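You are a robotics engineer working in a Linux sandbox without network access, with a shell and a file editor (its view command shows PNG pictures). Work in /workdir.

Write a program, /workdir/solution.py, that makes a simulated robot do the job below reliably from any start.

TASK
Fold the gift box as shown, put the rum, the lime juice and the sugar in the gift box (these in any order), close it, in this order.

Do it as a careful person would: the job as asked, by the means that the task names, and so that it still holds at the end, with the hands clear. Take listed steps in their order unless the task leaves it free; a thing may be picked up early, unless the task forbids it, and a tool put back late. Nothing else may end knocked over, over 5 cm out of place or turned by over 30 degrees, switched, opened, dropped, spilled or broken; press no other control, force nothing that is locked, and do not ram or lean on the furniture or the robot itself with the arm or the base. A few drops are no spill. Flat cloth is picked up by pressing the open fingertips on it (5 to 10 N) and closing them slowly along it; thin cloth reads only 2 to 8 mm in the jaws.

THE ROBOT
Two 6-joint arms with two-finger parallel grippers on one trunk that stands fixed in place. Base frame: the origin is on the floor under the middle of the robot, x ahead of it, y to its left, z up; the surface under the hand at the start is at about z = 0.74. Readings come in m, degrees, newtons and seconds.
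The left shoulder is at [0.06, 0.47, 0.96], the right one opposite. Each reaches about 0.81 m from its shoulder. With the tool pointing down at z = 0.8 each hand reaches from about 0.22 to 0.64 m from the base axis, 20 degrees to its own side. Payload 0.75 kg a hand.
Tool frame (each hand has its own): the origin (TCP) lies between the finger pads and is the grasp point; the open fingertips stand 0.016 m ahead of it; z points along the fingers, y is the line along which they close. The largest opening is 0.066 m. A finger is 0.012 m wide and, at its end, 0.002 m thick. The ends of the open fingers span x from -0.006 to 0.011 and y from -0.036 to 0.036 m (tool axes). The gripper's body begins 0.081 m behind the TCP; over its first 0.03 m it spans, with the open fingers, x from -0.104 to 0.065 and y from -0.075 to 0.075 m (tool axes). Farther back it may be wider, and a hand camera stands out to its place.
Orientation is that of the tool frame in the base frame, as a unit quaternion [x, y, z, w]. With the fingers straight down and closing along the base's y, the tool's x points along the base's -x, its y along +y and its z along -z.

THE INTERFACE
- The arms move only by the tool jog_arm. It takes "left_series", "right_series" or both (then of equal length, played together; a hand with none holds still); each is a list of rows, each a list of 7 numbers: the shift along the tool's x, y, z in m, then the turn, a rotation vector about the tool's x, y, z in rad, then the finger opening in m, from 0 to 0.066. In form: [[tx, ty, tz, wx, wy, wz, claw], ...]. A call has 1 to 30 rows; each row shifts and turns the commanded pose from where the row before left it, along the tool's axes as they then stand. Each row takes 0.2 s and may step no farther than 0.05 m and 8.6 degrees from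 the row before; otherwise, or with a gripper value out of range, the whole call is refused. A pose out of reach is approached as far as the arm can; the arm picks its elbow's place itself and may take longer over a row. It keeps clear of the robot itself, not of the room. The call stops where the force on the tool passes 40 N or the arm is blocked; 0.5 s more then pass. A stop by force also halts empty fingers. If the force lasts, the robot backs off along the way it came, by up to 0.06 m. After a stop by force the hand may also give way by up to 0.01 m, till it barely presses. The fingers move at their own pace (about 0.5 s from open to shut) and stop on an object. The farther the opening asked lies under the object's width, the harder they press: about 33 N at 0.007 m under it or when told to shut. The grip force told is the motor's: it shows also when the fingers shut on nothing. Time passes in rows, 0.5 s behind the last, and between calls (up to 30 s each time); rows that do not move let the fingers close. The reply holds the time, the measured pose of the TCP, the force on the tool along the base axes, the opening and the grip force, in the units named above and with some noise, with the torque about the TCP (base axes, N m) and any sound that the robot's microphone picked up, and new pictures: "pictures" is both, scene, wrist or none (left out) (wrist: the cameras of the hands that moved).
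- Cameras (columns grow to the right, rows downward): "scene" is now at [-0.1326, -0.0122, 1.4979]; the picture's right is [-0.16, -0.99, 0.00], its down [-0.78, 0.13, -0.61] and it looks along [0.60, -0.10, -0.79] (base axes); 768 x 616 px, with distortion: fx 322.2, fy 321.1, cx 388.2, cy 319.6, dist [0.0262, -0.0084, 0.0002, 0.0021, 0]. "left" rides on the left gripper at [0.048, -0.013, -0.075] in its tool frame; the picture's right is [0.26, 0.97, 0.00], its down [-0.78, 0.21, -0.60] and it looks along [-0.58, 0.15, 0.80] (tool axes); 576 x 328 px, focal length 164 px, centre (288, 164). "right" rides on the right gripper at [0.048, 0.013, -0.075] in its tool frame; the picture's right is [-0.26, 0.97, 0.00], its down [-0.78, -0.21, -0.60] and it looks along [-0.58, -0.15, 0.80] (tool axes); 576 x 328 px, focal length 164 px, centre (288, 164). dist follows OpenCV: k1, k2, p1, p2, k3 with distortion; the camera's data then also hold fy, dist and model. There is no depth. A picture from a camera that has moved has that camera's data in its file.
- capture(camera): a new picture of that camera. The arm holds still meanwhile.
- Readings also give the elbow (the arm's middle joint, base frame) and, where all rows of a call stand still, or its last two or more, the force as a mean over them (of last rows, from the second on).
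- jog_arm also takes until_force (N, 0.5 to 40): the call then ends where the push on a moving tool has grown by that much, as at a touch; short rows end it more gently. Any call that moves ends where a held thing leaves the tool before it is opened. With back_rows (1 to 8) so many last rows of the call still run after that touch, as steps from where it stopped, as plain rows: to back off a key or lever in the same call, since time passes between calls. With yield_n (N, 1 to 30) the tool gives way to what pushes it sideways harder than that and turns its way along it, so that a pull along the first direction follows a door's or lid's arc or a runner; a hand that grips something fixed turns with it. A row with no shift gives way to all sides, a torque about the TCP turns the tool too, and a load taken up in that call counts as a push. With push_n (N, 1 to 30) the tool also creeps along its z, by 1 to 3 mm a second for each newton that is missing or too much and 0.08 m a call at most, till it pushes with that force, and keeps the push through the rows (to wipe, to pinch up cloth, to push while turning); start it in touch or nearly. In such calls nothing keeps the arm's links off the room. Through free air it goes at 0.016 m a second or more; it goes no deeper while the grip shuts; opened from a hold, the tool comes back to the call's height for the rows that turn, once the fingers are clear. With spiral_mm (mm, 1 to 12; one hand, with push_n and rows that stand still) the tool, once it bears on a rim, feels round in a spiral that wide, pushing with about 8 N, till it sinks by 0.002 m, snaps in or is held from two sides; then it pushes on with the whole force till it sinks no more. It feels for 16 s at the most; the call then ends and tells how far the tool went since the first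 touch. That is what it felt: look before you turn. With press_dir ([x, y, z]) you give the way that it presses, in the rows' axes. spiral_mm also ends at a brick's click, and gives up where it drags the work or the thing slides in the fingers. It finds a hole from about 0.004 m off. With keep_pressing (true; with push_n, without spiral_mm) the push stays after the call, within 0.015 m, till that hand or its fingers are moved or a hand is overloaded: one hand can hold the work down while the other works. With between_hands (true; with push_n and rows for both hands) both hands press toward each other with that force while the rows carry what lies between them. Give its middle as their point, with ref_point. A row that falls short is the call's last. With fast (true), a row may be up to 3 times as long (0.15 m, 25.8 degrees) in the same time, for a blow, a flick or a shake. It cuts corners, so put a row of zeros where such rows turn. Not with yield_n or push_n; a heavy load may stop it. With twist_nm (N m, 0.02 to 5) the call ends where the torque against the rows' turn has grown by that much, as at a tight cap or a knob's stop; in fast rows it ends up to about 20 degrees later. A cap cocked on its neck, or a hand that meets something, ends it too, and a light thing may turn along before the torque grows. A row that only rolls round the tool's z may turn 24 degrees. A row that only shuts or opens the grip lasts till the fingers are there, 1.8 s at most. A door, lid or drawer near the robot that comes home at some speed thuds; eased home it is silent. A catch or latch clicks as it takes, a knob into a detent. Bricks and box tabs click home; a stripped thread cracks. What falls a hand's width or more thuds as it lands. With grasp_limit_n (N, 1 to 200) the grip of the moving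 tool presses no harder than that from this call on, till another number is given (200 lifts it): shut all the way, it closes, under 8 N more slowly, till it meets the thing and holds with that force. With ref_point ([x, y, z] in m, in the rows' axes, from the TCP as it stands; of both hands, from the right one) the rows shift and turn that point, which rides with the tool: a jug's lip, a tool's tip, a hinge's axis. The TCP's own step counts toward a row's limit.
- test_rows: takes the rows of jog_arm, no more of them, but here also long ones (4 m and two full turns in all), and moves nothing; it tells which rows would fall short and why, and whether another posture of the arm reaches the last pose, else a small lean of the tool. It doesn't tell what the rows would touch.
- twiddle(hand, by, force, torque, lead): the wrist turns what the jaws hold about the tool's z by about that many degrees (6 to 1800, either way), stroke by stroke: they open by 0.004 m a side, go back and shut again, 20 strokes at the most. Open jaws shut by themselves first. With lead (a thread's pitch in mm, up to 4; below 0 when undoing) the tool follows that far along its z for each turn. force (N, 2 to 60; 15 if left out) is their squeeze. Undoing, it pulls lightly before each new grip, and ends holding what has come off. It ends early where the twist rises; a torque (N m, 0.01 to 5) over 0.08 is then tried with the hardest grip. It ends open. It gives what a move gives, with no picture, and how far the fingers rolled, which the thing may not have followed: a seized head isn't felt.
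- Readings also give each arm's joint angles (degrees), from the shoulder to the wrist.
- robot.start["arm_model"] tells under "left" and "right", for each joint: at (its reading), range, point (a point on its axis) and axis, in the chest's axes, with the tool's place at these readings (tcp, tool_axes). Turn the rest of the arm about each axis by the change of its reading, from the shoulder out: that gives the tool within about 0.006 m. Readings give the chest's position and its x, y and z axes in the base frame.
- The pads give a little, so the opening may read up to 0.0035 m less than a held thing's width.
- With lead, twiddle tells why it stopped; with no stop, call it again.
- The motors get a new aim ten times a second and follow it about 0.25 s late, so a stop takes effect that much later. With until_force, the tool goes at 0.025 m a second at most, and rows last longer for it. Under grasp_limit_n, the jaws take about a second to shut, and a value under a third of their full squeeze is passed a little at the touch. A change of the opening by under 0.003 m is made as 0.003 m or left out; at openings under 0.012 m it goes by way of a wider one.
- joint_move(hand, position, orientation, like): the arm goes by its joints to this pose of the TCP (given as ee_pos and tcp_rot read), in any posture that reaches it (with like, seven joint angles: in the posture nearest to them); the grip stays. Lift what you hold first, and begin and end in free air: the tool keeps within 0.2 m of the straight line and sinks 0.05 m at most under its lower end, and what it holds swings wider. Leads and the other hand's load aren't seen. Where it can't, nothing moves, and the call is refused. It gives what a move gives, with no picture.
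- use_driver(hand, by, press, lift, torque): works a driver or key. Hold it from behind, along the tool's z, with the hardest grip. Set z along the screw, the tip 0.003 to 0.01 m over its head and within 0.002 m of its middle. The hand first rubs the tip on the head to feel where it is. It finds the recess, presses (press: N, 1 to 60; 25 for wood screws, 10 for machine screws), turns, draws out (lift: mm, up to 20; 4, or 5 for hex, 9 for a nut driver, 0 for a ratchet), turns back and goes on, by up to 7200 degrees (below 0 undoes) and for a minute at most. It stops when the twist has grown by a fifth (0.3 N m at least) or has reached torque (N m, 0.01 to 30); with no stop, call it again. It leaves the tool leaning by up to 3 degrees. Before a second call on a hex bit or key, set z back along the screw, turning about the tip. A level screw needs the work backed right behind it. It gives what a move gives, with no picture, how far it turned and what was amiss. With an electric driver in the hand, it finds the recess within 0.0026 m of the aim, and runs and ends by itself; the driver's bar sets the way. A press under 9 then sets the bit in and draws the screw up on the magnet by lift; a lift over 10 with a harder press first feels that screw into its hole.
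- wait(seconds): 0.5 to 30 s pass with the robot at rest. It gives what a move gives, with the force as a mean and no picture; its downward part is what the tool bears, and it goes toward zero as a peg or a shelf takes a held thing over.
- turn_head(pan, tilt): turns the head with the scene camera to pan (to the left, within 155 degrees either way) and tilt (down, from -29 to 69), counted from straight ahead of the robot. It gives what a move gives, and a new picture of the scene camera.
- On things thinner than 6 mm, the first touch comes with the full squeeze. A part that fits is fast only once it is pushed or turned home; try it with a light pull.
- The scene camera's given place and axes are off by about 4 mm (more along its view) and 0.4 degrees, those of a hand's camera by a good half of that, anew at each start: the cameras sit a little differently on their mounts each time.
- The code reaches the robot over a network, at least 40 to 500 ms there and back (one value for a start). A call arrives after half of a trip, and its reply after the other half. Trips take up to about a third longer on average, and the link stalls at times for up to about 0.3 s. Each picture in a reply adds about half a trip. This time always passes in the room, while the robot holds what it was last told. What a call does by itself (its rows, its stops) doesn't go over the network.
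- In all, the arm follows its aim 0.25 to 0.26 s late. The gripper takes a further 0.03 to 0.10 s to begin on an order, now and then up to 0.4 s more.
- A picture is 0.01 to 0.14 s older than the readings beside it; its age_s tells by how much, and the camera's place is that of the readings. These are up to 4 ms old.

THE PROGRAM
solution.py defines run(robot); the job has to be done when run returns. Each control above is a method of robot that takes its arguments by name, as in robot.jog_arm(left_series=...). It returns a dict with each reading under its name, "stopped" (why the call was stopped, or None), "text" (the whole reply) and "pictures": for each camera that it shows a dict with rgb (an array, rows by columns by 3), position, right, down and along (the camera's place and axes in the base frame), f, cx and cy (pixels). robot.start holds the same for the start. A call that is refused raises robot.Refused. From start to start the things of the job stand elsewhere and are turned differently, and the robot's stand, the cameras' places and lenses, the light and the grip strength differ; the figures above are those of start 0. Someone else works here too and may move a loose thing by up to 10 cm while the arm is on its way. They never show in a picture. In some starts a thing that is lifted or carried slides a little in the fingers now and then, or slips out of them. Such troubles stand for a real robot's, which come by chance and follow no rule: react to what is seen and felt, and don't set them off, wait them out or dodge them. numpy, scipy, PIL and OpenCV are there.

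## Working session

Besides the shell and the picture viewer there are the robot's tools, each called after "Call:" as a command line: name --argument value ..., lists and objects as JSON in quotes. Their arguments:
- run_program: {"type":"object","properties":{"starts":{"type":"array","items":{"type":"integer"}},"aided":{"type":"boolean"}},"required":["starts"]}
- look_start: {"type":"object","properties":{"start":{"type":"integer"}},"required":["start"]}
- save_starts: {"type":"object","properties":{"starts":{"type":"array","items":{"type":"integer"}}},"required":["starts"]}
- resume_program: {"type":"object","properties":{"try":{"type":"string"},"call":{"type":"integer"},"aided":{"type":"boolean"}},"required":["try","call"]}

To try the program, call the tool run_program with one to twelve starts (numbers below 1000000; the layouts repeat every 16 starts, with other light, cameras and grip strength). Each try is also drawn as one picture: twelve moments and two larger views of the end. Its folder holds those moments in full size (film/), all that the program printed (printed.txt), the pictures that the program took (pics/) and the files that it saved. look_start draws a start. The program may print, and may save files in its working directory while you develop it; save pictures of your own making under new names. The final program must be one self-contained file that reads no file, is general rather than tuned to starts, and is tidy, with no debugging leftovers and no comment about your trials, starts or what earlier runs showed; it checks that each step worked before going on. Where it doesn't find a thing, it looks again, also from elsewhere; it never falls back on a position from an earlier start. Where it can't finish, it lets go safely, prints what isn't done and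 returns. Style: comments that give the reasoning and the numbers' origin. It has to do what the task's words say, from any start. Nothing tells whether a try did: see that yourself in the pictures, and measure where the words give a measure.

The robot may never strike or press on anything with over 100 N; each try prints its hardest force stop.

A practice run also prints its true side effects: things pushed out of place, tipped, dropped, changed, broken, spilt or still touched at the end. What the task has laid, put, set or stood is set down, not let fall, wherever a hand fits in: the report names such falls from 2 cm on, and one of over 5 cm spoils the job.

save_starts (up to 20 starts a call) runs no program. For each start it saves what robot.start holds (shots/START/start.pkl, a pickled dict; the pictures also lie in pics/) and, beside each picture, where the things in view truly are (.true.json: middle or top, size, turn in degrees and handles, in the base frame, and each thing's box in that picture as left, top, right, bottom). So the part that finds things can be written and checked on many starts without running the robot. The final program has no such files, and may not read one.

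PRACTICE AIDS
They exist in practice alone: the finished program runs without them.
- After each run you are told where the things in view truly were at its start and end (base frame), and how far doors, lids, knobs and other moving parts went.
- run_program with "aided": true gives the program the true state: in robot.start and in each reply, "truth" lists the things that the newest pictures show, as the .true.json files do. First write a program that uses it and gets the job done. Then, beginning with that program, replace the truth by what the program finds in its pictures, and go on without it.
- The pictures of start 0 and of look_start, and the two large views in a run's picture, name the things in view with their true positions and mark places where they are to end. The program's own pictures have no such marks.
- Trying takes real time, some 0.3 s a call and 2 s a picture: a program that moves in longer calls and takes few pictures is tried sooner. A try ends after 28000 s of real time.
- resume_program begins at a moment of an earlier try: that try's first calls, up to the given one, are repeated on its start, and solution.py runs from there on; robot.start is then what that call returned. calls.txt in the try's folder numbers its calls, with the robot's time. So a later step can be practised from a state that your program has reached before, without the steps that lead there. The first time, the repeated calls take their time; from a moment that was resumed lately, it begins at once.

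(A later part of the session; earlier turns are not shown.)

```bash
cd /workdir; cat dev/vision.py
```

```text
BOARD = 0.003


def mirrored(outline):
    return outline + [(-u, v) for u, v in reversed(outline)]


def blank_panels():
    """name: (parent, point of the crease, axis about which it folds up, outline), in mm."""
    panels = {
        "floor": (None, (0, 0), (1, 0), mirrored([(91.5, -96.7), (91.5, 96.7)])),
        "front wall": ("floor", (0, 96.7), (1, 0), mirrored([(91.5, 96.7), (91.5, 149.6)])),
        "wall top": ("front wall", (0, 149.6), (1, 0), mirrored([(89.5, 149.6), (89.3, 156.4)])),
        "inner wall": ("wall top", (0, 156.4), (1, 0), mirrored([(89.3, 156.4), (87, 208.4)])),
        "back wall": ("floor", (0, -96.7), (-1, 0), mirrored([(91.5, -149.6), (91.5, -96.7)])),
        "lid": ("back wall", (0, -149.6), (-1, 0), mirrored([(87.2, -332.6), (87.2, -149.6)])),
        "flap": ("lid", (0, -332.6), (-1, 0), mirrored([(71.5, -376.6), (85.5, -332.6)])),
    }
    side = [(91.5, -93.1), (144.7, -93.1), (144.7, 93.1), (91.5, 93.1)]
    ear = [(93, 93.1), (143.5, 93.1), (143.5, 135), (135, 151.5), (93, 151.5)]
    wing = [(87.2, -330), (132.4, -312), (132.4, -207), (122, -186), (107, -167), (87.2, -154)]
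    tab = [(32, 208.4), (65, 208.4), (62, 211.5), (35, 211.5)]
    for name, s in (("far", 1), ("near", -1)):
        panels[name + " side"] = ("floor", (s * 91.5, 0), (0, -s), [(s * u, v) for u, v in side])
        panels[name + " front ear"] = (name + " side", (0, 93.1), (1, 0), [(s * u, v) for u, v in ear])
        panels[name + " back ear"] = (name + " side", (0, -93.1), (-1, 0), [(s * u, -v) for u, v in ear])
        panels[name + " tab"] = ("inner wall", (0, 208.4), (1, 0), [(s * u, v) for u, v in tab])
        panels[name + " wing"] = ("lid", (s * 87.2, 0), (0, -s), [(s * u, v) for u, v in wing])
    return panels


class Panel:
    """A convex piece of board, in the coordinates of the flat blank."""

    def __init__(self, parent, crease, axis, outline):
        self.parent = parent
        self.crease = np.array([crease[0] / 1000, crease[1] / 1000, BOARD / 2])
        self.axis = np.array([*axis, 0.0])
        corners = np.c_[np.array(outline) / 1000, np.zeros(len(outline))]
        self.corners = np.vstack([corners, corners + [0, 0, BOARD]])
        normals, offsets, rim = [[0, 0, 1], [0, 0, -1]], [BOARD, 0], []
        for a, b in zip(corners, np.roll(corners, -1, 0)):
            out = unit(np.cross(b - a, [0, 0, 1]))
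            out *= np.sign(out @ (a - corners.mean(0)))
            normals.append(out)
            offsets.append(out @ a)
            n = max(1, round(np.linalg.norm(b - a) / 0.005))
            for s in (np.arange(n) + 0.5) / n:
                rim += [[a + s * (b - a) + [0, 0, z], unit(b - a), out, [0, 0, up]] for z, up in ((0, -1), (BOARD, 1))]
        self.normals, self.offsets = np.array(normals, float), np.array(offsets)
        self.rim = np.array(rim, float)

    def hit(self, origin, rays):
        """Distance along each ray to the panel; inf where it misses."""
        rate = rays @ self.normals.T
        at = (self.offsets - self.normals @ origin) / np.where(np.abs(rate) < 1e-9, 1e-9, rate)
        enter, leave = np.where(rate < 0, at, 0).max(1), np.where(rate >= 0, at, np.inf).min(1)
        return np.where(enter < leave, enter, np.inf)


PANELS = {name: Panel(*spec) for name, spec in blank_panels().items()}


def folded(pose, angles):
    """Pose of each panel, for the floor's pose and the creases' angles (degrees)."""
    poses = {"floor": pose}
    for name, panel in PANELS.items():
        if panel.parent:
            rot = turn(panel.axis * np.radians(angles.get(name, 0.0)))
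            poses[name] = poses[panel.parent] @ frame(rot, panel.crease - rot @ panel.crease)
    return poses


class View:
    """A picture with its camera."""

    def __init__(self, picture):
        u, _, vt = np.linalg.svd(np.array([picture["right"], picture["down"], picture["along"]], float).T)
        self.pose = frame(u @ vt, picture["position"])
        self.focal = np.array([picture["f"], picture.get("fy") or picture["f"]], float)
        self.centre = np.array([picture["cx"], picture["cy"]], float) - 0.5
        self.dist = np.array(picture["dist"] if picture.get("dist") is not None else np.zeros(5), float)
        self.rgb = cv2.GaussianBlur(np.asarray(picture["rgb"], np.float32), (0, 0), 0.7)
        self.size = np.array(self.rgb.shape[1::-1])

    def pixels(self, points):
        """Pixels of points given in the camera's axes."""
        x, y = points[..., 0] / points[..., 2], points[..., 1] / points[..., 2]
        k1, k2, p1, p2, k3 = self.dist
        r2 = np.minimum(x * x + y * y, 3.0)
        grow = 1 + r2 * (k1 + r2 * (k2 + r2 * k3))
        bent = [x * grow + 2 * p1 * x * y + p2 * (r2 + 2 * x * x), y * grow + p1 * (r2 + 2 * y * y) + 2 * p2 * x * y]
        return np.stack(bent, -1) * self.focal + self.centre

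    def rays(self, pixels):
        rays = np.c_[(pixels - self.centre) / self.focal, np.ones(len(pixels))]
        for _ in range(5 if self.dist.any() else 0):
            rays[:, :2] += (pixels - self.pixels(rays)) / self.focal
        return rays

    def colours(self, pixels):
        grid = pixels.reshape(len(pixels), -1, 2).astype(np.float32)
        return cv2.remap(self.rgb, grid[..., 0], grid[..., 1], cv2.INTER_LINEAR).reshape(*pixels.shape[:-1], 3)

    def inside(self, pixels, margin=1):
        return ((pixels >= margin) & (pixels <= self.size - 1 - margin)).all(-1)


def depth(poses, rays):
    """Distance to the board along rays from the origin, for panel poses in the camera's axes."""
    return np.min([PANELS[n].hit(inverse(m)[:3, 3], rays @ m[:3, :3]) for n, m in poses.items()], 0)


def silhouette(view, poses):
    """Points of the board's outline against its background: panel names, flat places, pixels, outward normals."""
    names, places, pixels, normals = [], [], [], []
    for name, m in poses.items():
        rim = PANELS[name].rim
        point, along, out, up = apply(m, rim[:, 0]), *(rim[:, i] @ m[:3, :3].T for i in (1, 2, 3))
        # An edge is a contour where just one of its two faces looks at the camera.
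        keep = ((point * out).sum(1) * (point * up).sum(1) < 0) & (point[:, 2] > 0.03)
        point, away = point[keep], np.cross(point, along)[keep]
        away *= np.sign((away * (out + up)[keep]).sum(1))[:, None]
        names += [name] * len(point)
        places.append(rim[keep, 0])
        pixels.append(view.pixels(point))
        normals.append(away[:, :2] / np.linalg.norm(away[:, :2], axis=1, keepdims=True))
    names, places, pixels, normals = np.array(names), np.vstack(places), np.vstack(pixels), np.vstack(normals)
    keep = view.inside(pixels, 4)
    for off in (1.0, 4.0):
        keep[keep] = np.isinf(depth(poses, view.rays(pixels[keep] + off * normals[keep])))
    return names[keep], places[keep], pixels[keep], normals[keep]


def find_edges(view, pixels, normals, reach):
    """How far out along each normal the board's brown gives way to the table; nan where it doesn't."""
    offs = np.arange(-reach - 4, reach + 5.0)
    path = pixels[:, None] + offs[None, :, None] * normals[:, None]
    rgb = view.colours(path)
    light, brown = rgb.sum(2) + 1, rgb[..., 0] - rgb[..., 2]
    n = 2 * reach + 1
    before, after = (lambda a: (a[:, :n] + a[:, 1:n + 1]) / 2), (lambda a: (a[:, 7:n + 7] + a[:, 8:]) / 2)
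    tint = brown / light
    seen = view.inside(path)
    good = seen[:, :n] & seen[:, 8:] & (before(tint) > 0.06) & (before(tint) - after(tint) > 0.025)
    good &= (after(light) > 0.4 * before(light)) & (before(brown) > after(brown) + 12)
    slope = np.where(good, brown[:, 3:n + 3] - brown[:, 5:n + 5], 0)
    best = (slope / (1 + (offs[4:-4] / reach) ** 2)).argmax(1)
    rows = np.arange(len(best))
    around = np.stack([brown[rows, best + 3 + k] - brown[rows, best + 5 + k] for k in (-2, -1, 0, 1, 2)], 1).clip(0) ** 2
    fine = around @ np.arange(-2, 3) / (around.sum(1) + 1e-6)
    return np.where(slope[rows, best] > 3, offs[best + 4] + fine, np.nan)


def fit(view, model, x, reaches):
    """Fits model(x) -> panel poses in the camera's axes to the outline seen; x is counted in standard deviations.

    Returns x, its covariance and how many outline points agree, of how many that nothing dark hides."""
    info, agree, total = np.eye(len(x)), 0, 0
    for reach in reaches:
        names, places, pixels, normals = silhouette(view, model(x))
        if len(names) < 8:
            return x, np.eye(len(x)), 0, 0
        offs = find_edges(view, pixels, normals, reach)
        ok = np.isfinite(offs)
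        light = np.minimum(*(view.colours(pixels + k * normals).sum(1) for k in (-3, 3)))
        total = int((ok | (light > 0.45 * np.percentile(light, 90))).sum())
        names, places, normals, goal = names[ok], places[ok], normals[ok], (pixels + offs[:, None] * normals)[ok]
        groups = {n: names == n for n in set(names)}

        def misses(x):
            poses, points = model(x), np.zeros((len(places), 3))
            for n, rows in groups.items():
                points[rows] = apply(poses[n], places[rows])
            return ((view.pixels(points) - goal) * normals).sum(1)

        miss = misses(x)
        jac = np.stack([(misses(x + d) - miss) / 1e-3 for d in np.eye(len(x)) * 1e-3], 1)
        step = np.zeros(len(x))
        for scale in np.array([1, 0.5, 0.3, 0.2, 0.2]) * max(reach, 4):
            weight = 0.3 / (1 + ((miss + jac @ step) / scale) ** 2) ** 2 / max(1.0, scale / 2) ** 2
            info = jac.T @ (jac * weight[:, None]) + np.eye(len(x))
            step = -np.linalg.solve(info, jac.T @ (weight * miss) + x)
        x = x + step
        agree = int((np.abs(miss + jac @ step) < 1.2).sum())
    return x, np.linalg.inv(info), agree, total


def nudged(pose, x):
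    """The pose shifted by x[:3] and turned about its own origin by x[3:6], in outer axes."""
    return frame(turn(x[3:6]) @ pose[:3, :3], pose[:3, 3] + x[:3])


JOINTS = {"left": slice(0, 6), "right": slice(12, 18)}
MOUNT = {"left": slice(6, 12), "right": slice(18, 24), "scene": slice(24, 30)}
BOX = slice(30, 34)


class Tracker:
    """Kalman filter over the joints' zero errors, the cameras' mounts and the box's place (x, y, z, yaw)."""

    def __init__(self, body):
        self.body = body
        hand = [np.radians(2.0)] * 6 + [0.002] * 3 + [np.radians(0.25)] * 3
        self.cov = np.diag(np.array(hand * 2 + [0.004] * 3 + [np.radians(0.4)] * 3 + [0.01, 0.01, 0.001, 0.05]) ** 2)
        self.state = np.zeros(34)
        self.state[BOX] = [0.4, 0, TABLE, 0]
        self.angles, self.unsure = dict.fromkeys(PANELS, 0.0), {}

    @staticmethod
    def box_at(state):
        return frame(turn([0, 0, state[BOX][3]]), state[BOX][:3])

    @property
    def box(self):
        return self.box_at(self.state)

    def place(self, pose):
        self.state[BOX] = [*pose[:2, 3], self.state[BOX][2], np.arctan2(pose[1, 0], pose[0, 0])]

    def loosen(self, shift=0.004, yaw=0.02):
        self.cov[BOX, BOX] += np.diag([shift, shift, 0, yaw]) ** 2

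    def camera(self, name, view, state):
        if name == "scene":
            return view.pose @ nudged(np.eye(4), state[MOUNT[name]])
        arm = self.body.arms[name]
        return arm.forward(arm.q + state[JOINTS[name]])[0] @ nudged(inverse(arm.reading) @ view.pose, state[MOUNT[name]])

    def capture(self, name):
        return View(self.body.robot.capture(camera=name)["pictures"][name])

    def expect(self, spread, angles):
        """Takes these creases to stand at these angles, give or take spread (degrees)."""
        self.angles.update(angles)
        self.unsure.update(dict.fromkeys(angles, spread))

    def look(self, name, view=None, tries=1, options=({},)):
        """Updates the estimate from a picture; tells whether the box was seen where it was thought to be.

        options are other states of the creases that may hold; the one that explains the outline best is kept."""
        view = view or self.capture(name)
        unsure = {k: spread for k, spread in self.unsure.items() if spread} | {k: 8.0 for option in options for k in option}
        root, n, spread = np.linalg.cholesky(self.cov), len(self.state), np.array(list(unsure.values()))
        # Play in the joints makes each picture's camera pose a little its own.
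        play = np.array([0.0007] * 3 + [0.003] * 3) * (0.2 if name == "scene" else 1)

        def angles(x, option):
            known = self.angles | option
            return known | {k: known[k] + d for k, d in zip(unsure, x[n + 6:] * spread)}

        def model(x, option):
            state = self.state + root @ x[:n]
            camera = nudged(self.camera(name, view, state), x[n:n + 6] * play)
            return folded(inverse(camera) @ self.box_at(state), angles(x, option))

        fits = []
        for i in range(tries + 1):
            guess = np.r_[np.random.default_rng(i).normal(size=n) * (i > 1), np.zeros(6 + len(unsure))]
            reaches = [10, 6, 3, 3] if i == 0 else [30, 30, 20, 12, 6, 3, 3]
            fits += [(*fit(view, lambda x: model(x, option), guess, reaches), option) for option in options]
            x, cov, agree, total, option = max(fits, key=lambda f: f[2] - 0.5 * (f[3] - f[2]) - 0.5 * f[0] @ f[0])
            if agree > 0.75 * total:
                break
        good = agree >= 40 and agree > 0.4 * total
        self.last = (name, agree, total, round(float(np.linalg.norm(x)), 1), good)
        self.shown = (view, model(x, option))
        if good:
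            self.angles = angles(x, option)
            self.unsure |= dict(zip(unsure, np.maximum(spread * np.sqrt(np.diag(cov))[n + 6:], 2.0)))
            self.state, self.cov = self.state + root @ x[:n], root @ cov[:n, :n] @ root.T
            for hand, arm in self.body.arms.items():
                arm.error = self.state[JOINTS[hand]].copy()
        return good

    def search(self, yaws, options=({},)):
        """Finds the box anywhere on the table in a scene picture, trying these turns (degrees)."""
        view = self.capture("scene")
        camera = self.camera("scene", view, self.state)
        rgb = plan_view(view, camera, TABLE)
        tint = tint_of(rgb) - np.median(tint_of(rgb[OPEN_TABLE]))
        brown = np.clip((tint - 0.04) / 0.025, -1, 1) * (rgb.sum(2) > 0.6 * np.median(rgb[OPEN_TABLE].sum(1)))
        brown = np.where((brown > 0) & (rgb[..., 1] > rgb[..., 0]), 0, brown).astype(np.float32)
        best, half = (-np.inf,), 110
        for yaw in yaws:
            pose, mask = frame(turn([0, 0, np.radians(yaw)]), self.box[:3, 3]), np.zeros((2 * half + 1,) * 2, np.uint8)
            for name, m in folded(pose, self.angles).items():
                rays = apply(m, PANELS[name].corners) - camera[:3, 3]
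                shade = camera[:2, 3] + rays[:, :2] * (TABLE - camera[2, 3]) / rays[:, 2:] - pose[:2, 3]
                cv2.fillConvexPoly(mask, cv2.convexHull(np.round(shade[:, ::-1] / CELL + half).astype(np.int32)), 1)
            score = cv2.filter2D(brown, -1, 2.0 * mask - cv2.dilate(mask, np.ones((13, 13))), borderType=cv2.BORDER_CONSTANT)
            cell = np.unravel_index(score.argmax(), score.shape)
            if score[cell] > best[0]:
                best = score[cell], frame(pose[:3, :3], [*GRID[cell], TABLE])
        self.place(best[1])
        self.loosen(0.01, 0.05)
        return self.look("scene", view, 4, options)


CELL = 0.004
GRID = np.stack(np.meshgrid(np.arange(0.1, 0.86, CELL), np.arange(-0.68, 0.68, CELL), indexing="ij"), -1)
OPEN_TABLE = (np.abs(GRID[..., 0] - 0.43) < 0.12) & (np.abs(np.abs(GRID[..., 1]) - 0.45) < 0.15)


def plan_view(view, camera, height):
    """The picture as seen from straight above, for what lies at this height."""
    return view.colours(view.pixels(apply(inverse(camera), np.dstack([GRID, np.full(GRID.shape[:2], height)]))))


def tint_of(rgb):
    return (rgb[..., 0] - rgb[..., 2]) / (rgb.sum(-1) + 1)


def table_edge(view, camera):
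    """x from which on the table is seen to be there."""
    rgb = plan_view(view, camera, TABLE)
    usual = np.median(rgb[OPEN_TABLE], 0)
    light = rgb.sum(2) / usual.sum()
    bare = (np.abs(tint_of(rgb) - tint_of(usual)) < 0.035) & (light > 0.7) & (light < 1.4)
    share = bare[:, OPEN_TABLE.any(0)].mean(1)
    return GRID[np.flatnonzero((share < 0.35) & (GRID[:, 0, 0] < 0.34))[-1] + 1, 0, 0]
```

```bash
cd /workdir; sed -n 245,450p dev/job.py
```

```text
        body, su = self.body, int(np.sign(crease[0]))
        out, side, crease = su * U, -su * OWN[hand], np.array([*crease, 1.5])

        def pose(angle, start, shift=np.zeros(3)):
            rho = np.interp(angle, [50, 130], [roll, 0])
            rot = astride(out, side, rho, lean)
            depth = np.clip((radial(out, start, width, 1.5)[2] - 2) / np.cos(np.radians(roll)), 6, 15)
            tip = radial(out, angle, width, 1.5) - np.interp(angle, [min(start, 65), 70], [depth, 11]) * radial(out, max(angle, 90 - rho), 1)
            return self.at(crease + tip + shift - heel(rot) - 33 * side * rot[:, 1], rot)

        def push(angle):
            return self.force(radial(out, angle + 90, 1.2 + angle / 40) - out * np.interp(angle, [35, 70], [3, 0]))

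        self.over(hand, pose(25, 25, 10 * out), 66, 90)
        body.move(hand, [pose(25, 25, 10 * out + 60 * UP)], 0.012, grasp_limit_n=200)
        start = min(measure(), 65)
        body.move(hand, [pose(start, start, 10 * out + 25 * UP), pose(start, start, 10 * out), pose(start, start, 2 * out)], 0.006)
        body.move(hand, [pose(start, start)] * 3, push=push(start))
        angles = np.arange(start, upto + 1, 3)[1:]
        body.trace(hand, [pose(a, start) for a in angles], [push(a) for a in angles])
        self.robot.wait(seconds=dwell)
        body.move(hand, [pose(a, start) for a in np.arange(upto, min(70, upto - 30), -9)])
        self.rise(hand, 90)

    def fold_side(self, su):
        wall, ear, angles = SIDE[su] + " side", SIDE[su] + " front ear", lambda: self.eye.angles
        roll, lean = (10, 20) if su > 0 else (13, 0)

        def ear_edge():
            need(self.gauge("left", ear, (0, 20, 45)) > 9, "the ear lies flat")
            return angles()[wall] + np.degrees(np.arctan(27 * np.sin(np.radians(min(angles()[ear], 25))) / 52))

        def side_edge():
            need(self.gauge("left", wall, (0, 22, 45, 80)) > 10, "the side lies flat")
            return angles()[wall]

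        self.slide(self.first_place() if su < 0 else self.work_place(inside=0.055, y=0.085))
        self.hold("right", -su * 10, -88, -su * 8, force=12)
        if angles()[wall] <= 10:
            if angles()[ear] <= 9:
                self.pinch_ear(su, (0, -0.8, 0.8, -1.6, 0.4)[self.attempt % 5])
            self.sweep("left", (su * 91.5, 118), 52, ear_edge, 66, roll, lean)
            self.eye.expect(12, {wall: 24, ear: 25})
        self.sweep("left", (su * 91.5, 45), 53.2, side_edge, 168, roll, lean)
        self.eye.expect(20, {ear: -10, SIDE[su] + " back ear": -10})
        need(self.gauge("left", wall, (22, 50, 84)) > 70, "the side doesn't stand")

    def tuck_ear(self, su, sv):
        """Takes an ear of a standing side by its faces and swings it inward."""
        body, wall = self.body, SIDE[su] + " side"
        ear, hand = SIDE[su] + (" front ear" if sv > 0 else " back ear"), "left" if sv > 0 else "right"
        lean = (-5, -6) if su > 0 > sv else (0, 0)

        def pose(stand, angle):
            panel = folded(np.eye(4), {wall: stand, ear: angle})[ear]
            place = apply(panel, np.array([su * 131.5, sv * 129.1, 1.5]) / 1000) * 1000
            return self.at(place, tool(*lean, np.degrees(np.arctan2(*(-su * sv * panel[1::-1, 2])))))

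        self.over(hand, pose(self.eye.angles[wall], self.eye.angles[ear]), 55)
        self.look(hand, [{ear: a} for a in (-30, 0, 30, 75)] if self.attempt else [{}])
        stand, start = self.eye.angles[wall], self.eye.angles[ear]
        body.move(hand, [lifted(pose(stand, start), 25), pose(stand, start)], 0.01, opening=0.045)
        body.grip(hand, 0, 6, grasp_limit_n=6)
        need(self.holds(hand, 1, 8), "the fingers missed the ear")
        self.eye.expect(4, {ear: 75})
        lean_out = lambda a: np.interp(a, [50, 110], [min(stand, 80), min(stand, 86)])
        body.move(hand, [pose(lean_out(a), a) for a in np.arange(start, 148, 5)])
        need(self.holds(hand, 1, 8), "the ear slipped from the fingers")
        body.move(hand, [pose(min(stand, 88), a) for a in np.arange(145, 79, -5)])
        self.release(hand, 22)
        self.rise(hand, 85)

    def tuck_ears(self, sv):
        """One hand pins the far end of the blank while the other tucks both ears of its own end."""
        self.slide(self.work_place(inside=0.055, y=0.08))
        pinning = "right" if sv > 0 else "left"
        self.park("left" if sv > 0 else "right")
        self.hold(pinning, 0, -sv * 125)
        for su in (1, -1):
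            if (su, sv) not in self.tucked:
                self.tuck_ear(su, sv)
                self.tucked.add((su, sv))

    def front_pose(self, v, z, roll, opening=0.0):
        """The inner fingertip of the left hand is at (v, z)."""
        rot = astride(V, 1, roll, 0)
        return self.at(np.array([-10, v, z]) + rot[:, 1] * opening / 2, rot)

    def take_near_side(self):
        rot = astride(-U, -1, 0, 22)
        pose = lambda stand, back=0: self.at(np.array([-91.5, -15, 1.5]) + radial(-U, stand, 37.2) - back * rot[:, 2], rot)
        self.over("right", pose(self.eye.angles["near side"], 45), 50)
        self.look("right")
        stand = self.eye.angles["near side"]
        self.body.move("right", [pose(stand, 30), pose(stand)], 0.01, opening=0.035)
        self.body.grip("right", 0, 6, grasp_limit_n=200)
        need(self.holds("right", 1, 6), "the fingers missed the near side")
        self.body.move("right", [pose(90)] * 2)
        return pose(90)

    def fold_front(self):
        body, hand, pose = self.body, "left", self.front_pose
        self.slide(self.work_place())
        self.park("right")
        self.over(hand, pose(228, 35, 35), 0)
        body.move(hand, [pose(228, 35, 35)], 0.012)
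        self.look(hand)
        body.move(hand, [pose(222, 4, 35)], 0.008)
        held = self.take_near_side()
        body.move("right", [lifted(held, 30)], 0.006)
        body.move(hand, [pose(212, 3, 35), pose(203, 6, 35)], 0.003)
        body.move("right", [held], 0.005)
        body.press("right", -8 * UP)
        tip = lambda a: np.array([0, 96.7, 1.5]) + radial(V, a, 111, 4) - np.interp(a, [10, 60, 90], [8, 13, 20]) * radial(V, max(a, 72), 1)
        body.move(hand, [pose(*tip(a)[1:], np.interp(a, [50, 90], [35, 22])) for a in np.arange(10, 91, 2.5)], push=self.force(-2 * V))
        for v, z, roll, opening in ((84, 92, 22, 0), (70, 86, 22, 20), (60, 74, 22, 48), (56, 60, 22, 48), (58, 47, 18, 44),
                                    (64, 35, 10, 36), (73, 24, 4, 27), (80, 18, 0, 20)):
            body.move(hand, [pose(v, z, roll, opening)], 0.004, opening=opening / 1000)
        body.grip(hand, 0, 5, grasp_limit_n=200)
        body.move(hand, [pose(84, 20, 8, 14)] * 3)
        clicks = body.clicks
        for _ in range(3):
            body.grip(hand, 0.025)
            body.move(hand, [pose(81, 7, 0, 25)], 0.004)
            body.grip(hand, 0, 6)
            need(self.holds(hand, 6, 14), "the inner wall isn't between the fingers")
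            body.move(hand, [pose(88.5, 8.4, -5, 9)] * 3)
            if body.clicks >= clicks + 2:
                break
        for each in HANDS:
            self.release(each, 25)
            self.rise(each, 85)
        self.park("right")
        locked = {"front wall": 90, "wall top": 82, "inner wall": 99}
        self.eye.expect(0, locked | {f"{s} {p}": 90 for s in SIDE.values() for p in ("side", "front ear")})
        need(body.clicks >= clicks + 2, "the tabs didn't click home")

    def flatten_ear(self, su):
        """Pushes a back ear on till it lies against its side."""
        body, hand, rot = self.body, "right", astride(-V, -1, 30, 0)

        def pose(angle):
            along = np.array([-su * np.sin(np.radians(angle)), -np.cos(np.radians(angle)), 0])
            centre = np.array([su * 91.5, -93.1, 53]) + 42 * along - 10 * su * np.cross(along, UP)
            return self.at(centre + 15 * rot[:, 2] - 2.5 * rot[:, 0], rot)

        self.carry(self.work_place())
        self.over(hand, pose(50), 0)
        self.look(hand)
        body.move(hand, [pose(50)], 0.01)
        angles = np.arange(55, 176, 5)
        body.trace(hand, [pose(a) for a in angles], [self.force(su * np.clip((a - 150) / 10, 0, 1) * U) for a in angles])
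        self.robot.wait(seconds=3)
        body.move(hand, [pose(a) for a in np.arange(175, 69, -10)] + [lifted(pose(70), 45)])
        self.eye.expect(0, {SIDE[su] + " back ear": 100})


class Lid(Tray):
    """Folds the wings, the flap and the back wall, and closes the box."""

    def tipped(self, degrees):
        """Change of the box's pose when it is tipped forward about its front edge."""
        edge = self.at([0, 98.2, 0], np.eye(3))
        return edge @ frame(spin(U, -degrees)) @ inverse(edge)

    def behind(self, tip, roll=45):
        """The shut right fingertips are at this place, with the wrist leaning back."""
        rot = astride(-V, -1, roll, 0)
        return self.at(np.array(tip) - 2.5 * rot[:, 0], rot)

    def under_lid(self, length, angle):
        return self.behind(np.array([0, -149.6, 1.5]) + radial(-V, angle, length, 3) - 25 * radial(-V, max(angle, 65), 1), 42)

    def lift_lid(self, length, upto):
        """Tips the box and lifts the lid's end with the right fingers; gives the tipping and the left hand's level pose."""
        body, hand = self.body, "right"
        self.carry(self.work_place())
        held, start = self.arms["left"].aim, self.eye.angles["lid"] - 3
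        first = lambda: frame(pos=self.force(-0.03 * V)) @ self.tipped(8) @ self.under_lid(length, start)
        self.rise(hand, 110)
        body.swing(hand, lifted(first(), 70), 0)
        self.look(hand)
        tipped = self.tipped(8)
        body.move("left", [tipped @ held], 0.02)
        body.move(hand, [first(), tipped @ self.under_lid(length, start)], 0.01)
        body.move(hand, [tipped @ self.under_lid(length, a) for a in np.arange(start, upto + 1, 2.5)])
        return tipped, held

    def raise_lid(self):
        body = self.body
        tipped, held = self.lift_lid(227, 120)
        self.robot.wait(seconds=10)
        body.move("right", [tipped @ self.under_lid(227, a) for a in np.arange(120, 35, -5)])
        body.move("right", [frame(pos=self.force([0, -0.05, 0.02])) @ self.arms["right"].aim])
        body.move("left", [held] * 3)
        self.eye.expect(3, {"back wall": 0, "flap": 0})
        need(self.gauge("scene", "lid", (5, 30, 54)) > 35, "the lid doesn't stay up")

    def fold_wing(self, su):
        body, hand, wing = self.body, "right", SIDE[su] + " wing"
        rot = spin(UP, su * (15 + 5 * su)) @ np.c_[-U, UP, V]
        pose = lambda a, back=0: self.on(wing, [su * 121, -304 - back, 1.5], rot, {wing: a})
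        self.take_front()
        body.swing(hand, pose(self.eye.angles[wing], 90), 0.05)
        self.eye.expect(4, {"lid": self.eye.angles["lid"]})
        self.look(hand, [{wing: a} for a in (0, 35, 74)] if self.attempt else [{}])
```

```bash
cd /workdir; cat dev/dbg.py dev/run.py dev/mk.sh dev/pick.py; cat dev/items.py
```

```text
import pickle,sys,traceback
np.set_printoptions(precision=1,suppress=True,linewidth=200)
SHORT={'front wall':'FW','wall top':'WT','inner wall':'IW','left front ear':'fFE','right front ear':'nFE','left back ear':'fBE','right back ear':'nBE','lid flap':'FL','left side':'fS','right side':'nS','left lid wing':'fW','right lid wing':'nW','lid':'LID','back wall':'BW'}
MINE={'FW':'front wall','WT':'wall top','IW':'inner wall','fFE':'far front ear','nFE':'near front ear','fBE':'far back ear','nBE':'near back ear','FL':'flap','fS':'far side','nS':'near side','fW':'far wing','nW':'near wing','LID':'lid','BW':'back wall'}
SAID={}; _print=print; LOG=[]; JOB=[]
def log(*a):
    with open('log.txt','a') as f: _print(*[round(float(x),1) if isinstance(x,(float,np.floating)) else x for x in a],file=f)
def print(*a): _print(*[str(x)[:110] for x in a]); log('!!',*a)
class Spy:
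    """counts calls, keeps the newest truth"""
    def __init__(s,robot,n=0): s._r=robot; s.start=robot.start; s.Refused=robot.Refused; s.n=n; s.T={}; s.fresh={}; s.time=0; s.note(robot.start)
    def note(s,reply):
        t=reply.get('truth') or []; s.time=reply.get('time',s.time)
        if isinstance(t,dict): t=t['things']
        if reply.get('pictures'):
            s.fresh={x['name']:x for x in t}
            if 'gift box back wall' not in s.fresh and 'gift box lid' in s.fresh and 'gift box' in s.fresh:
                p=apply(inverse(true_box(s.fresh)),s.fresh['gift box lid']['pivot'])*1000
                s.fresh['gift box back wall']={'now':float(np.degrees(np.arctan2(p[2]-1.5,-96.7-p[1])))}
            s.T.update(s.fresh)
    def __getattr__(s,k):
        f=getattr(s._r,k)
        def call(**kw):
            s.n+=1; r=f(**kw); s.note(r)
            if r.get('heard'): log('      SOUND',s.n,r['heard'])
            if r.get('stopped'): log('      STOP',s.n,r['stopped'][:90])
            for key in r:
                if 'out of reach' in key or 'short' in key: log('      REACH',s.n,key[:80],str(r[key])[:150])
            return r
        return call
def true_box(T):
    b=T['gift box']; a=np.radians((b['yaw']+360)%360-180)
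    return frame(turn([0,0,a]),[b['centre'][0],b['centre'][1],TABLE])
def state(T):
    now={s:round(T['gift box '+n]['now']) for n,s in SHORT.items() if 'gift box '+n in T}
    for n in ('gift box','rum','lime juice','sugar'):
        if n in T: b=T[n]; now[n.split()[-1] if n=='gift box' else n.split()[0]]='(%d %d %d y%d t%d)'%(*[round(1000*c) for c in b['centre']],(b['yaw']+(360 if n=='gift box' else 180))%360-180,b['tilt'])
    new={k:v for k,v in now.items() if (SAID.get(k)!=v if isinstance(v,str) else abs(SAID.get(k,0)-v)>1)}; SAID.update(new); return ' '.join('%s%s'%kv for kv in new.items())
def truth_angles(T): return {MINE[s]:T['gift box '+n]['now'] for n,s in SHORT.items() if 'gift box '+n in T}
def wrong(eye,T):
    t=truth_angles(T); return ' '.join('%s %.0f/%.0f'%(s,eye.angles[n],t[n]) for s,n in MINE.items() if n in t and abs(eye.angles[n]-t[n])>5)
def snap(tag='',cam='scene'):
    r=JOB[0].robot
    if not r.T: log(tag,'#%d t%d'%(r.n,r.time)); return
    r.capture(camera=cam); log(tag,'#%d t%d'%(r.n,r.time),state(r.fresh))
def overlay(view,poses):
    im=view.rgb.clip(0,255).astype(np.uint8).copy()
    n,pl,px,nr=silhouette(view,poses); o=find_edges(view,px,nr,3) if len(px) else []
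    for p,k in zip(px,o): cv2.circle(im,tuple((p+.5).astype(int)),1,(0,0,255) if abs(k)<1.2 else (255,0,0),-1)
    return im
def checkpoint(i,job):
    def dump(o): return {k:v for k,v in o.__dict__.items() if k not in ('body','eye','arms','robot','shown','things')}
    pickle.dump(dict(i=i,n=job.robot.n,T=job.robot.T,things={k.name:v for k,v in job.things.items()},job=dump(job),eye=dump(job.eye),body=dump(job.body),arms={h:dump(a) for h,a in job.arms.items()}),open('ck_%s.pkl'%i,'wb'))
def restore(robot,blob):
    import base64,zlib
    d=pickle.loads(zlib.decompress(base64.b64decode(blob))); r=Spy(robot,d['n']); r.T={**d['T'],**r.T}
    def make(c,v): o=c.__new__(c); o.__dict__.update(v); return o
    body=make(Body,d['body']); body.arms={h:make(Arm,v) for h,v in d['arms'].items()}; body.robot=r
    eye=make(Tracker,d['eye']); eye.body=body; job=make(Job,d['job']); job.body=body; job.eye=eye; job.arms=body.arms; job.robot=r
    job.things={it:d['things'][it.name] for it in ITEMS if it.name in d['things']}
    for k,v in FRESH.items(): job.__dict__.setdefault(k,v)
    return job,d['i']
FRESH={}
_look=Tracker.look
LOOKS=[]
def spy_look(self,name,view=None,tries=1,options=({},)):
    view=view or self.capture(name); r=self.body.robot
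    rec=dict(pos=view.pose[:3,3],mean=view.rgb.mean(),n=r.n,name=name,state=self.state.copy(),cov=self.cov.copy(),angles=dict(self.angles),unsure=dict(self.unsure),options=options,tries=tries,T=dict(r.fresh),arms={h:(a.q.copy(),a.reading.copy(),a.width) for h,a in self.body.arms.items()})
    ok=_look(self,name,view,tries,options); LOOKS.append(rec)
    e=''
    if 'gift box' in r.fresh: d=inverse(true_box(r.fresh))@self.box; e='err %s %.1f'%(d[:2,3]*1000,np.degrees(yaw_of(d)))
    log('      look #%d'%r.n,*self.last,e,'|',state(r.fresh),'| est/true',wrong(self,r.fresh))
    return ok
Tracker.look=spy_look
def watch(cls,name,cam='scene'):
    f=getattr(cls,name)
    def g(self,*a,**k):
        out=f(self,*a,**k); snap('   after %s %s'%(name,' '.join(getattr(x,'name',str(x)) for x in a if isinstance(x,(int,str,Item)))),cam); return out
    setattr(cls,name,g)
_refine=Item.refine
def spy_refine(self,view,camera,pose,floor=TABLE):
    s,p=_refine(self,view,camera,pose,floor)
    if s>0.4: log('      item',self.name,'%.2f'%s,p[:2,3]*1000,np.degrees(yaw_of(p)))
    return s,p
Item.refine=spy_refine
_holds=Bench.holds
def spy_holds(self,hand,a,b):
    log('      width',hand,self.arms[hand].width*1000); return _holds(self,hand,a,b)
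Bench.holds=spy_holds
_withdraw=Bench.withdraw
def spy_withdraw(self):
    snap('   FAILED')
    for h in HANDS:
        if self.arms[h].pose[2,3]<TABLE+0.2: snap('   FAILED '+h,h)
    _withdraw(self)
Bench.withdraw=spy_withdraw
def drive(robot,until=99,blob=None,skip=()):
    job,i0=restore(robot,blob) if blob else (Job(Spy(robot)),0); JOB.append(job)
    try:
        for i,(name,action) in enumerate(job.steps()):
            if i<i0 or i>until or i in skip: continue
            log('==',i,name); ok=job.do(name,action); snap('   end'); checkpoint(i+1,job)
            if not ok: print('GAVE UP',i,name); break
    finally:
        pickle.dump(LOOKS,open('looks.pkl','wb'))
    return job
for n in ('pinch_ear','sweep','tuck_ear','pick','set_down','slide','press_lid','lift_lid'): watch(Job,n)
def run(robot):
    drive(robot,UNTIL,BLOB)
# usage: mk.sh until [rundir-prefix checkpoint]
cd /workdir; cat dev/motion.py dev/vision.py dev/items.py dev/job.py dev/dbg.py dev/run.py > solution.py
python3 - "$@" <<'PY'
import sys,glob,base64,zlib,pickle,ast
blob=None
if len(sys.argv)>3:
    f=glob.glob('/workdir/runs/%s*/ck_%s.pkl'%(sys.argv[2],sys.argv[3]))[0]; raw=open(f,'rb').read(); blob=base64.b64encode(zlib.compress(raw)).decode(); print(f,'call',pickle.loads(raw)['n'])
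open('/workdir/solution.py','a').write('\nUNTIL=%s\nBLOB=%r\n'%(sys.argv[1],blob)); ast.parse(open('/workdir/solution.py').read())
PY
import sys,glob,re
from PIL import Image,ImageDraw
# usage: pick.py cols run:call run:call ...   (call numbers as in calls.txt; run:all for every picture)
cols=int(sys.argv[1]); ims=[]
def table(r):
    d=glob.glob('/workdir/runs/%s*'%r.split('/')[0])[int(r.split('/')[1]) if '/' in r else 0]; pics=sorted(glob.glob(d+'/pics/*.png'),key=lambda f:int(f.split('/')[-1].split('_')[0]))
    calls=[int(re.match(r'\s*(\d+)',l).group(1)) for l in open(d+'/calls.txt') if re.match(r'\s*\d+',l) and ('capture' in l or 'turn_head' in l)]
    n=min(len(pics),len(calls)); return dict(zip(calls[-n:],pics[-n:]))
for a in sys.argv[2:]:
    r,i=a.split(':'); t=table(r)
    for c in (t if i=='all' else map(int,i.split(','))):
        f=t[c]; im=Image.open(f).convert('RGB')
        im=im.crop((150,170,620,438)).resize((576,328),Image.LANCZOS) if 'scene' in f else im.rotate(180)
        ImageDraw.Draw(im).text((3,3),'%s:%d'%(r,c),fill=(255,0,0),font_size=16); ims.append(im)
W=Image.new('RGB',(576*cols,328*((len(ims)+cols-1)//cols)))
for k,im in enumerate(ims): W.paste(im,(576*(k%cols),328*(k//cols)))
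W.save('/tmp/a.png')


def strip(half, v0, v1):
    return mirrored([(half, v0), (half, v1)])


class Item:
    """A thing that lies flat. Its axes: x across, y along it toward the cap; all sizes in mm.

    parts are convex outlines, marks are (outline, value) on the top; feature maps colours to about 1 on the thing."""

    def __init__(self, name, size, parts, marks, feature, least, place):
        self.name, self.parts, self.marks, self.feature = name, parts, marks, feature
        self.width, self.length, self.height = size
        self.least = least
        self.place = frame(turn([0, 0, np.pi]), [place[0] / 1000, place[1] / 1000, BOARD])
        self.corners = np.array([(x / 1000, y / 1000, 0) for outline in parts for x, y in outline])

    def templates(self, yaw, slant, cell):
        """(Expected feature, where it counts) for the outline and for the marks, in the plane of the top, where
        the foot shows shifted by slant (m)."""
        half = int((self.length / 2 + 35) / 1000 / cell)

        def drawn(outlines, shifts):
            image = np.zeros((8 * half + 4,) * 2, np.float32)
            for outline in outlines:
                points = np.array(outline) / 1000 @ turn([0, 0, yaw])[:2, :2].T
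                corners = np.vstack([points + s for s in shifts])[:, ::-1] / cell * 4 + 4 * half + 1.5
                cv2.fillConvexPoly(image, cv2.convexHull(np.round(corners).astype(np.int32)), 1)
            return cv2.GaussianBlur(cv2.resize(image, (2 * half + 1,) * 2, interpolation=cv2.INTER_AREA), (0, 0), 0.0013 / cell)

        disc = lambda r: cv2.getStructuringElement(cv2.MORPH_ELLIPSE, (2 * round(r / cell) + 1,) * 2)
        whole, marks = drawn(self.parts, [0, slant]), drawn(self.marks, [0])
        pairs = [(whole, cv2.dilate(whole, disc(0.012)) * (1 - cv2.dilate(marks, disc(0.002))))]
        return pairs + [(1 - marks, cv2.erode(drawn(self.parts[:1], [0]), disc(0.002)))] * bool(self.marks)

    def match(self, view, camera, middle, reach, cell, yaws, floor):
        """Correlates the plan view round a place with the thing's looks: the best score and turn for each cell, and the cells."""
        top = floor + self.height / 1000
        steps = [np.arange(-round(r / cell), round(r / cell) + 1) * cell for r in np.add(reach, self.length / 2000 + 0.035)]
        grid = np.stack(np.meshgrid(*steps, indexing="ij"), -1) + middle
        points = apply(inverse(camera), np.dstack([grid, np.full(grid.shape[:2], top)]))
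        pixels = view.pixels(points)
        seen = view.inside(pixels) & (points[..., 2] > 0.02)
        rgb = view.colours(pixels)
        usual = np.median(rgb[seen], 0) if seen.any() else np.ones(3)
        # The robot's parts are dark and wider than a label's stripe.
        dark = (rgb.max(2) < 0.45 * usual.max()) & (np.ptp(rgb, axis=2) < 25)
        seen &= cv2.morphologyEx(dark.astype(np.uint8), cv2.MORPH_OPEN, np.ones((round(0.012 / cell),) * 2)) == 0
        image, seen = (self.feature(rgb + 4, usual + 4) * seen).astype(np.float32), seen.astype(np.float32)
        slant = (camera[:2, 3] - middle) * (top - floor) / (camera[2, 3] - floor)
        total = lambda a, kernel: cv2.matchTemplate(a, kernel.astype(np.float32), cv2.TM_CCORR)

        def likeness(looks, counts):
            n = total(seen, counts) + 1
            mean, expected = total(image, counts) / n, total(seen, counts * looks) / n
            spread = (total(image ** 2, counts) / n - mean ** 2).clip(0) + 0.1 ** 2
            spread *= (total(seen, counts * looks ** 2) / n - expected ** 2).clip(0.03)
            return (total(image, counts * looks) / n - mean * expected) / np.sqrt(spread) * np.minimum(1, 1.3 * n / counts.sum())

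        scores = np.array([[likeness(*pair) for pair in self.templates(yaw, slant, cell)] for yaw in yaws]).clip(0)
        scores = scores.prod(1) ** (1 / scores.shape[1])
        half = (len(grid) - scores.shape[1]) // 2
        return scores, grid[half:-half, half:-half]

    def refine(self, view, camera, pose, floor=TABLE):
        """Best score and pose near this one, or near this one turned end for end."""
        best = []
        for start in yaw_of(pose) + np.array([0, np.pi]):
            place, yaw = pose[:2, 3], start
            for reach, cell, step in ((0.016, 0.002, 5.0), (0.004, 0.001, 1.5)):
                yaws = yaw + np.radians(step) * np.arange(-3, 4)
                scores, grid = self.match(view, camera, place, (reach, reach), cell, yaws, floor)
                k, i, j = np.unravel_index(scores.argmax(), scores.shape)
                place, yaw = grid[i, j], yaws[k]
            best.append((float(scores.max()), frame(turn([0, 0, yaw]), [*place, floor])))
        return max(best, key=lambda found: found[0])

    def find(self, view, camera, middle, reach, floor=TABLE):
        """Best score and pose within reach (x, y) of a place."""
        yaws = np.radians(np.arange(0, 360, 15))
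        scores, grid = self.match(view, camera, np.array(middle), reach, CELL, yaws, floor)
        peaks, found = scores.max(0), []
        for _ in range(3):
            cell = np.unravel_index(peaks.argmax(), peaks.shape)
            found.append(self.refine(view, camera, frame(turn([0, 0, yaws[scores[(..., *cell)].argmax()]]), [*grid[cell], floor]), floor))
            peaks[np.linalg.norm(grid - grid[cell], axis=2) < 0.04] = -1
            if found[-1][0] > 0.8:
                break
        return max(found, key=lambda found: found[0])


def yaw_of(pose):
    return np.arctan2(pose[1, 0], pose[0, 0])


def whiteness(rgb, usual):
    return np.clip(np.log(rgb.min(-1) / usual.min()) / 0.4, -2, 2)


def greenness(rgb, usual):
    green = lambda c: (2 * c[..., 1] - c[..., 0] - c[..., 2]) / c.sum(-1)
    return np.clip((green(rgb) - green(usual) - 0.05) / 0.2, 0, 1)


def blueness(rgb, usual):
    return np.clip((tint_of(usual) - tint_of(rgb) - 0.06) / 0.15, 0, 1)


RUM = Item("rum", (52, 125, 22), [mirrored([(26, -62.5), (26, 25), (10, 43)]), strip(9, 43, 62.5)],
           [strip(20, 11.5, 17.5), strip(20, -56.5, -50.5)], whiteness, 0.56, (44, 14))
LIME = Item("lime juice", (44, 105, 20), [mirrored([(22, -52.5), (22, 17), (9, 33)]), strip(9, 33, 52.5)],
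            [strip(16, -43, 1)], greenness, 0.5, (-46, 24))
SUGAR = Item("sugar", (50, 70, 22), [strip(25, -35, 35)], [], blueness, 0.66, (-5, -55))
ITEMS = (SUGAR, LIME, RUM)
```

```bash
cd /workdir; sed -n 1,215p dev/job_v075.py
```

```text
U, V, UP = np.eye(3)
OWN = {"left": 1, "right": -1}


def spin(axis, degrees):
    return turn(np.asarray(axis, float) * np.radians(degrees))


def tool(lean_u, lean_v, az):
    """Orientation with the wrist leaning by these degrees toward +u and +v; the fingers close toward azimuth az."""
    z = -unit([np.tan(np.radians(lean_u)), np.tan(np.radians(lean_v)), 1])
    y = np.array([np.cos(np.radians(az)), np.sin(np.radians(az)), 0])
    y = unit(y - z * (y @ z))
    return np.c_[np.cross(y, z), y, z]


def astride(out, side, roll, lean):
    """Orientation that closes across a crease: finger `side` is the outer one, the wrist is rolled outward by
    `roll` and leans along the crease (toward UP x out) by `lean` degrees."""
    y = side * out
    return spin(np.cross(UP, out), roll) @ spin(out, -lean) @ np.c_[np.cross(y, -UP), y, -UP]


def heel(rot):
    """From the middle of a fingertip to its lower corner (mm)."""
    return rot[:, 0] * np.clip(2.5 - 100 * rot[2, 0], -6, 11)


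def radial(out, degrees, r, off=0.0):
    """The point r along a panel that is folded up by this angle, and off its middle plane on the outer side."""
    c, s = np.cos(np.radians(degrees)), np.sin(np.radians(degrees))
    return out * (r * c + off * s) + UP * (r * s - off * c)


class Job:
    def __init__(self, robot):
        self.body = Body(robot)
        self.arms = self.body.arms
        self.eye = Tracker(self.body)

    def at(self, place, rot):
        """Pose for a place (mm) and an orientation in the box's axes."""
        return self.eye.box @ frame(rot, np.array(place, float) / 1000)

    def where(self, hand):
        return apply(inverse(self.eye.box), self.arms[hand].pose[:3, 3]) * 1000

    def force(self, force):
        return self.eye.box[:3, :3] @ np.asarray(force, float)

    def rise(self, hand, height):
        pose = self.arms[hand].aim
        if pose[2, 3] < TABLE + height / 1000:
            self.body.move(hand, [frame(pose[:3, :3], [*pose[:2, 3], TABLE + height / 1000])], 0.015)

    def park(self, hand):
        self.rise(hand, 110)
        self.body.swing(hand, frame(tool(0, 0, 90), [0.33, OWN[hand] * 0.42, TABLE + 0.22]))

    def calibrate(self, hand):
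        s = OWN[hand]
        for x, y, z, lean_u, lean_v, az in ((300, 130, 150, 15, 0, 50), (340, 220, 120, 0, 0, 0), (350, 100, 110, 0, 30, 0),
                                            (400, 130, 110, -25, 10, 80), (430, 180, 100, 0, 10, 20), (330, 40, 100, -10, 35, -20)):
            self.body.swing(hand, frame(tool(lean_u, s * lean_v, 90 + s * (az - 90)), [x / 1000, s * y / 1000, TABLE + z / 1000]))
            self.eye.look(hand, tries=6)
        self.park(hand)

    def over(self, hand, place, rot, opening, height=85):
        """Brings the hand over a place, above everything that stands."""
        self.rise(hand, height)
        self.body.swing(hand, self.at([*place[:2], height], rot), opening / 1000)

    def look(self, hand):
        self.eye.loosen()
        return self.eye.look(hand, tries=3)

    def settle(self, hand, pose, within=0.0012):
        """Corrects for where the joints' friction left the hand."""
        arm = self.arms[hand]
        self.body.move(hand, [pose], 0.008)
        for _ in range(2):
            miss = pose[:3, 3] - arm.pose[:3, 3]
            if np.linalg.norm(miss[:2]) < within:
                break
            self.body.move(hand, [frame(pos=miss * [0.8, 0.8, 0]) @ arm.aim] * 2)

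    def hold(self, hand, u, v, lean_u=-10, lean_v=30, force=10):
        """Pins the board down with the shut fingers."""
        rot = tool(lean_u, OWN[hand] * lean_v, 90)
        place = np.array([u, v, 3.0]) - heel(rot)
        self.over(hand, place, rot, 0)
        self.body.move(hand, [self.at(place + 10 * UP, rot)], 0.012)
        self.body.move(hand, [self.at(place, rot)], 0.003, push=-3 * UP)
        self.body.press(hand, -force * UP)
        note('hold', self.where(hand) - place, self.arms[hand].force)

    def slide(self, goal, spots, force=5):
        """Drags the blank to the goal pose with a fingertip of each hand."""
        for hand, spot in spots.items():
            self.hold(hand, *spot, lean_u=0, lean_v=15, force=force)
        start, tips = self.eye.box, {h: self.arms[h].aim for h in spots}
        n = int(np.clip(max(gap(start, goal)[0] / 0.006, gap(start, goal)[1] / 1.5), 4, 30))
        shifts = [blend(start, goal, s) @ inverse(start) for s in np.linspace(0, 1, n + 1)[1:]]
        self.body.together({h: [m @ tip for m in shifts] for h, tip in tips.items()}, -force * UP)
        note('slid', *[1000 * (self.arms[h].pose - self.arms[h].aim)[:3, 3] for h in spots])
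        self.eye.place(goal)
        self.eye.loosen(0.01, 0.04)
        for hand in spots:
            self.rise(hand, 90)

    def pinch(self, hand, crease, out, width, side, squeeze, upto, lean=0.0, down=10, hover=0.5):
        arm, body = self.arms[hand], self.body
        crease = np.array(crease, float)
        opening = min(66, width + 13)
        level = np.degrees(np.arcsin((3 - hover) / opening))
        middle = crease + out * (width + 2.5 - opening / 2)
        skew, trim = spin(UP, lean * side), 0.0
        rot = lambda roll: spin(np.cross(UP, out), level + trim + roll) @ skew @ astride(out, side, 0, lean)
        self.over(hand, middle, rot(0), opening, 75)
        body.move(hand, [self.at(middle + 18 * out + 32 * UP, rot(0))], 0.012, grasp_limit_n=200)
        self.look(hand)
        body.move(hand, [self.at(middle + 24 * UP, rot(0))], 0.008)
        self.settle(hand, self.at(middle + 9 * UP, rot(0)))
        body.move(hand, [frame(pos=[0, 0, TABLE + 0.002 - arm.aim[2, 3]]) @ arm.aim], 0.003, push=-3 * UP)
        for _ in range(4):
            body.move(hand, [self.at(self.where(hand), rot(0))] * 2, push=-down * UP)
            body.press(hand, -down * UP, 1)
            miss = level + np.degrees(np.arcsin(side * arm.pose[2, 1]))
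            note('set', self.where(hand) - middle, miss)
            if abs(miss) < 0.25:
                break
            trim += miss
        body.grip(hand, 0, 8, grasp_limit_n=squeeze)
        half = arm.width * 500
        note('pinch', self.where(hand) - middle, 2 * half)
        if 2 * half < width - 4:
            body.grip(hand, OPEN, 2, grasp_limit_n=200)
            raise Stop("slipped")
        pivot = self.where(hand) - half * out
        arc = lambda angles: [self.at(pivot + radial(out, t, half), rot(-t)) for t in angles]
        for angles in np.array_split(np.arange(2, upto + 1, 2), 2):
            body.trace(hand, arc(angles), [-UP * (down + squeeze * np.sin(np.radians(t))) for t in angles])
            note('rolled', arm.width * 1000, arm.force)
        snap(body, '   held', hand)
        body.grip(hand, OPEN, 2, grasp_limit_n=200)
        body.move(hand, [self.at(pivot + radial(out, upto, half) + 15 * radial(out, upto + 70, 1), rot(-upto))], 0.004)
        self.back_up(hand, 70)

    def back_up(self, hand, height):
        """Rises and rights the hand, which a leaning arm at full stretch needs to stay in reach."""
        pose = self.arms[hand].aim
        upright = turn(0.4 * np.cross(pose[:3, 2], -UP)) @ pose[:3, :3]
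        self.body.move(hand, [frame(upright, [*pose[:2, 3], TABLE + height / 1000])], 0.012)

    def sweep(self, hand, crease, out, width, side, start, upto, roll=15, lean=0.0, end_roll=0, dwell=2.0):
        """Folds a panel that already stands a little off the table with the inner face of the outer finger."""
        body, crease = self.body, np.array([*crease, 1.5])
        depth = np.clip((radial(out, start, width, 1.5)[2] - 2) / np.cos(np.radians(roll)), 6, 15)

        def pose(angle, shift=np.zeros(3)):
            rho = np.interp(angle, [50, 130], [roll, end_roll])
            rot = astride(out, side, rho, lean)
            inset = np.interp(angle, [start, 70], [depth, 11])
            tip = radial(out, angle, width, 1.5) - inset * radial(out, max(angle, 90 - rho), 1)
            return self.at(crease + tip + shift - heel(rot) - 33 * side * rot[:, 1], rot)

        def push(angle):
            return self.force(radial(out, angle + 90, 1.2 + angle / 40) - out * np.interp(angle, [35, 70], [3, 0]))

        first = inverse(self.eye.box) @ pose(start, 10 * out)
        self.over(hand, first[:3, 3] * 1000, first[:3, :3], 66, 90)
        body.move(hand, [pose(start, 10 * out + 30 * UP)], 0.012)
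        self.look(hand)
        body.move(hand, [pose(start, 10 * out), pose(start, 2 * out)], 0.005)
        note('sweep', 1000 * (self.arms[hand].pose - pose(start, 2 * out))[:3, 3])
        body.move(hand, [pose(start)] * 3, push=push(start))
        for part in np.array_split(np.arange(start, upto + 1, 3)[1:], 2):
            body.trace(hand, [pose(a) for a in part], [push(a) for a in part])
            snap(body, '   at %.0f' % part[-1], hand)
        for _ in range(int(np.ceil(dwell / 30))):
            body.robot.wait(seconds=min(dwell, 30))
        snap(body, "   end", hand)
        back = np.linspace(upto, 70, 12)[1:]
        body.move(hand, [pose(a) for a in back])
        self.rise(hand, 85)

    def tuck_ear(self, hand, su, sv, side, upto=150, lean=(0, 0), radius=36, depth=12):
        """Takes an ear of a standing side by its faces and swings it inward."""
        body, wall = self.body, ("far" if su > 0 else "near") + " side"
        ear = wall[:-4] + ("front ear" if sv > 0 else "back ear")

        def pose(stand, angle, rise=0):
            panel = folded(np.eye(4), {wall: stand, ear: angle})[ear]
            spot = apply(panel, np.array([su * (143.5 - depth), sv * (93.1 + radius), 1.5]) / 1000) * 1000
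            return self.at(spot + rise * UP, tool(*lean, np.degrees(np.arctan2(side * panel[1, 2], side * panel[0, 2]))))

        now = lambda: (self.eye.angles[wall], self.eye.angles[ear])
        first = inverse(self.eye.box) @ pose(*now())
        self.over(hand, first[:3, 3] * 1000, first[:3, :3], 50, 85)
        self.look(hand)
        stand, start = now()
        body.move(hand, [pose(stand, start, 25), pose(stand, start)], 0.01, opening=0.035)
        body.grip(hand, 0, 6, grasp_limit_n=6)
        note('ear', self.arms[hand].width * 1000, 1000 * (self.arms[hand].pose - pose(stand, start))[:3, 3])
        leaning = min(stand, 80)
        body.move(hand, [pose(leaning, a) for a in np.arange(start, 50, 5)])
        snap(body, '   mid', hand)
        body.move(hand, [pose(np.interp(a, [50, 110], [leaning, min(stand, 86)]), a) for a in np.arange(50, upto + 1, 5)])
        snap(body, '   end', hand)
        body.move(hand, [pose(min(stand, 88), a) for a in np.arange(upto, 79, -5)])
        body.grip(hand, 0.025, 3, grasp_limit_n=200)
        self.rise(hand, 85)
```

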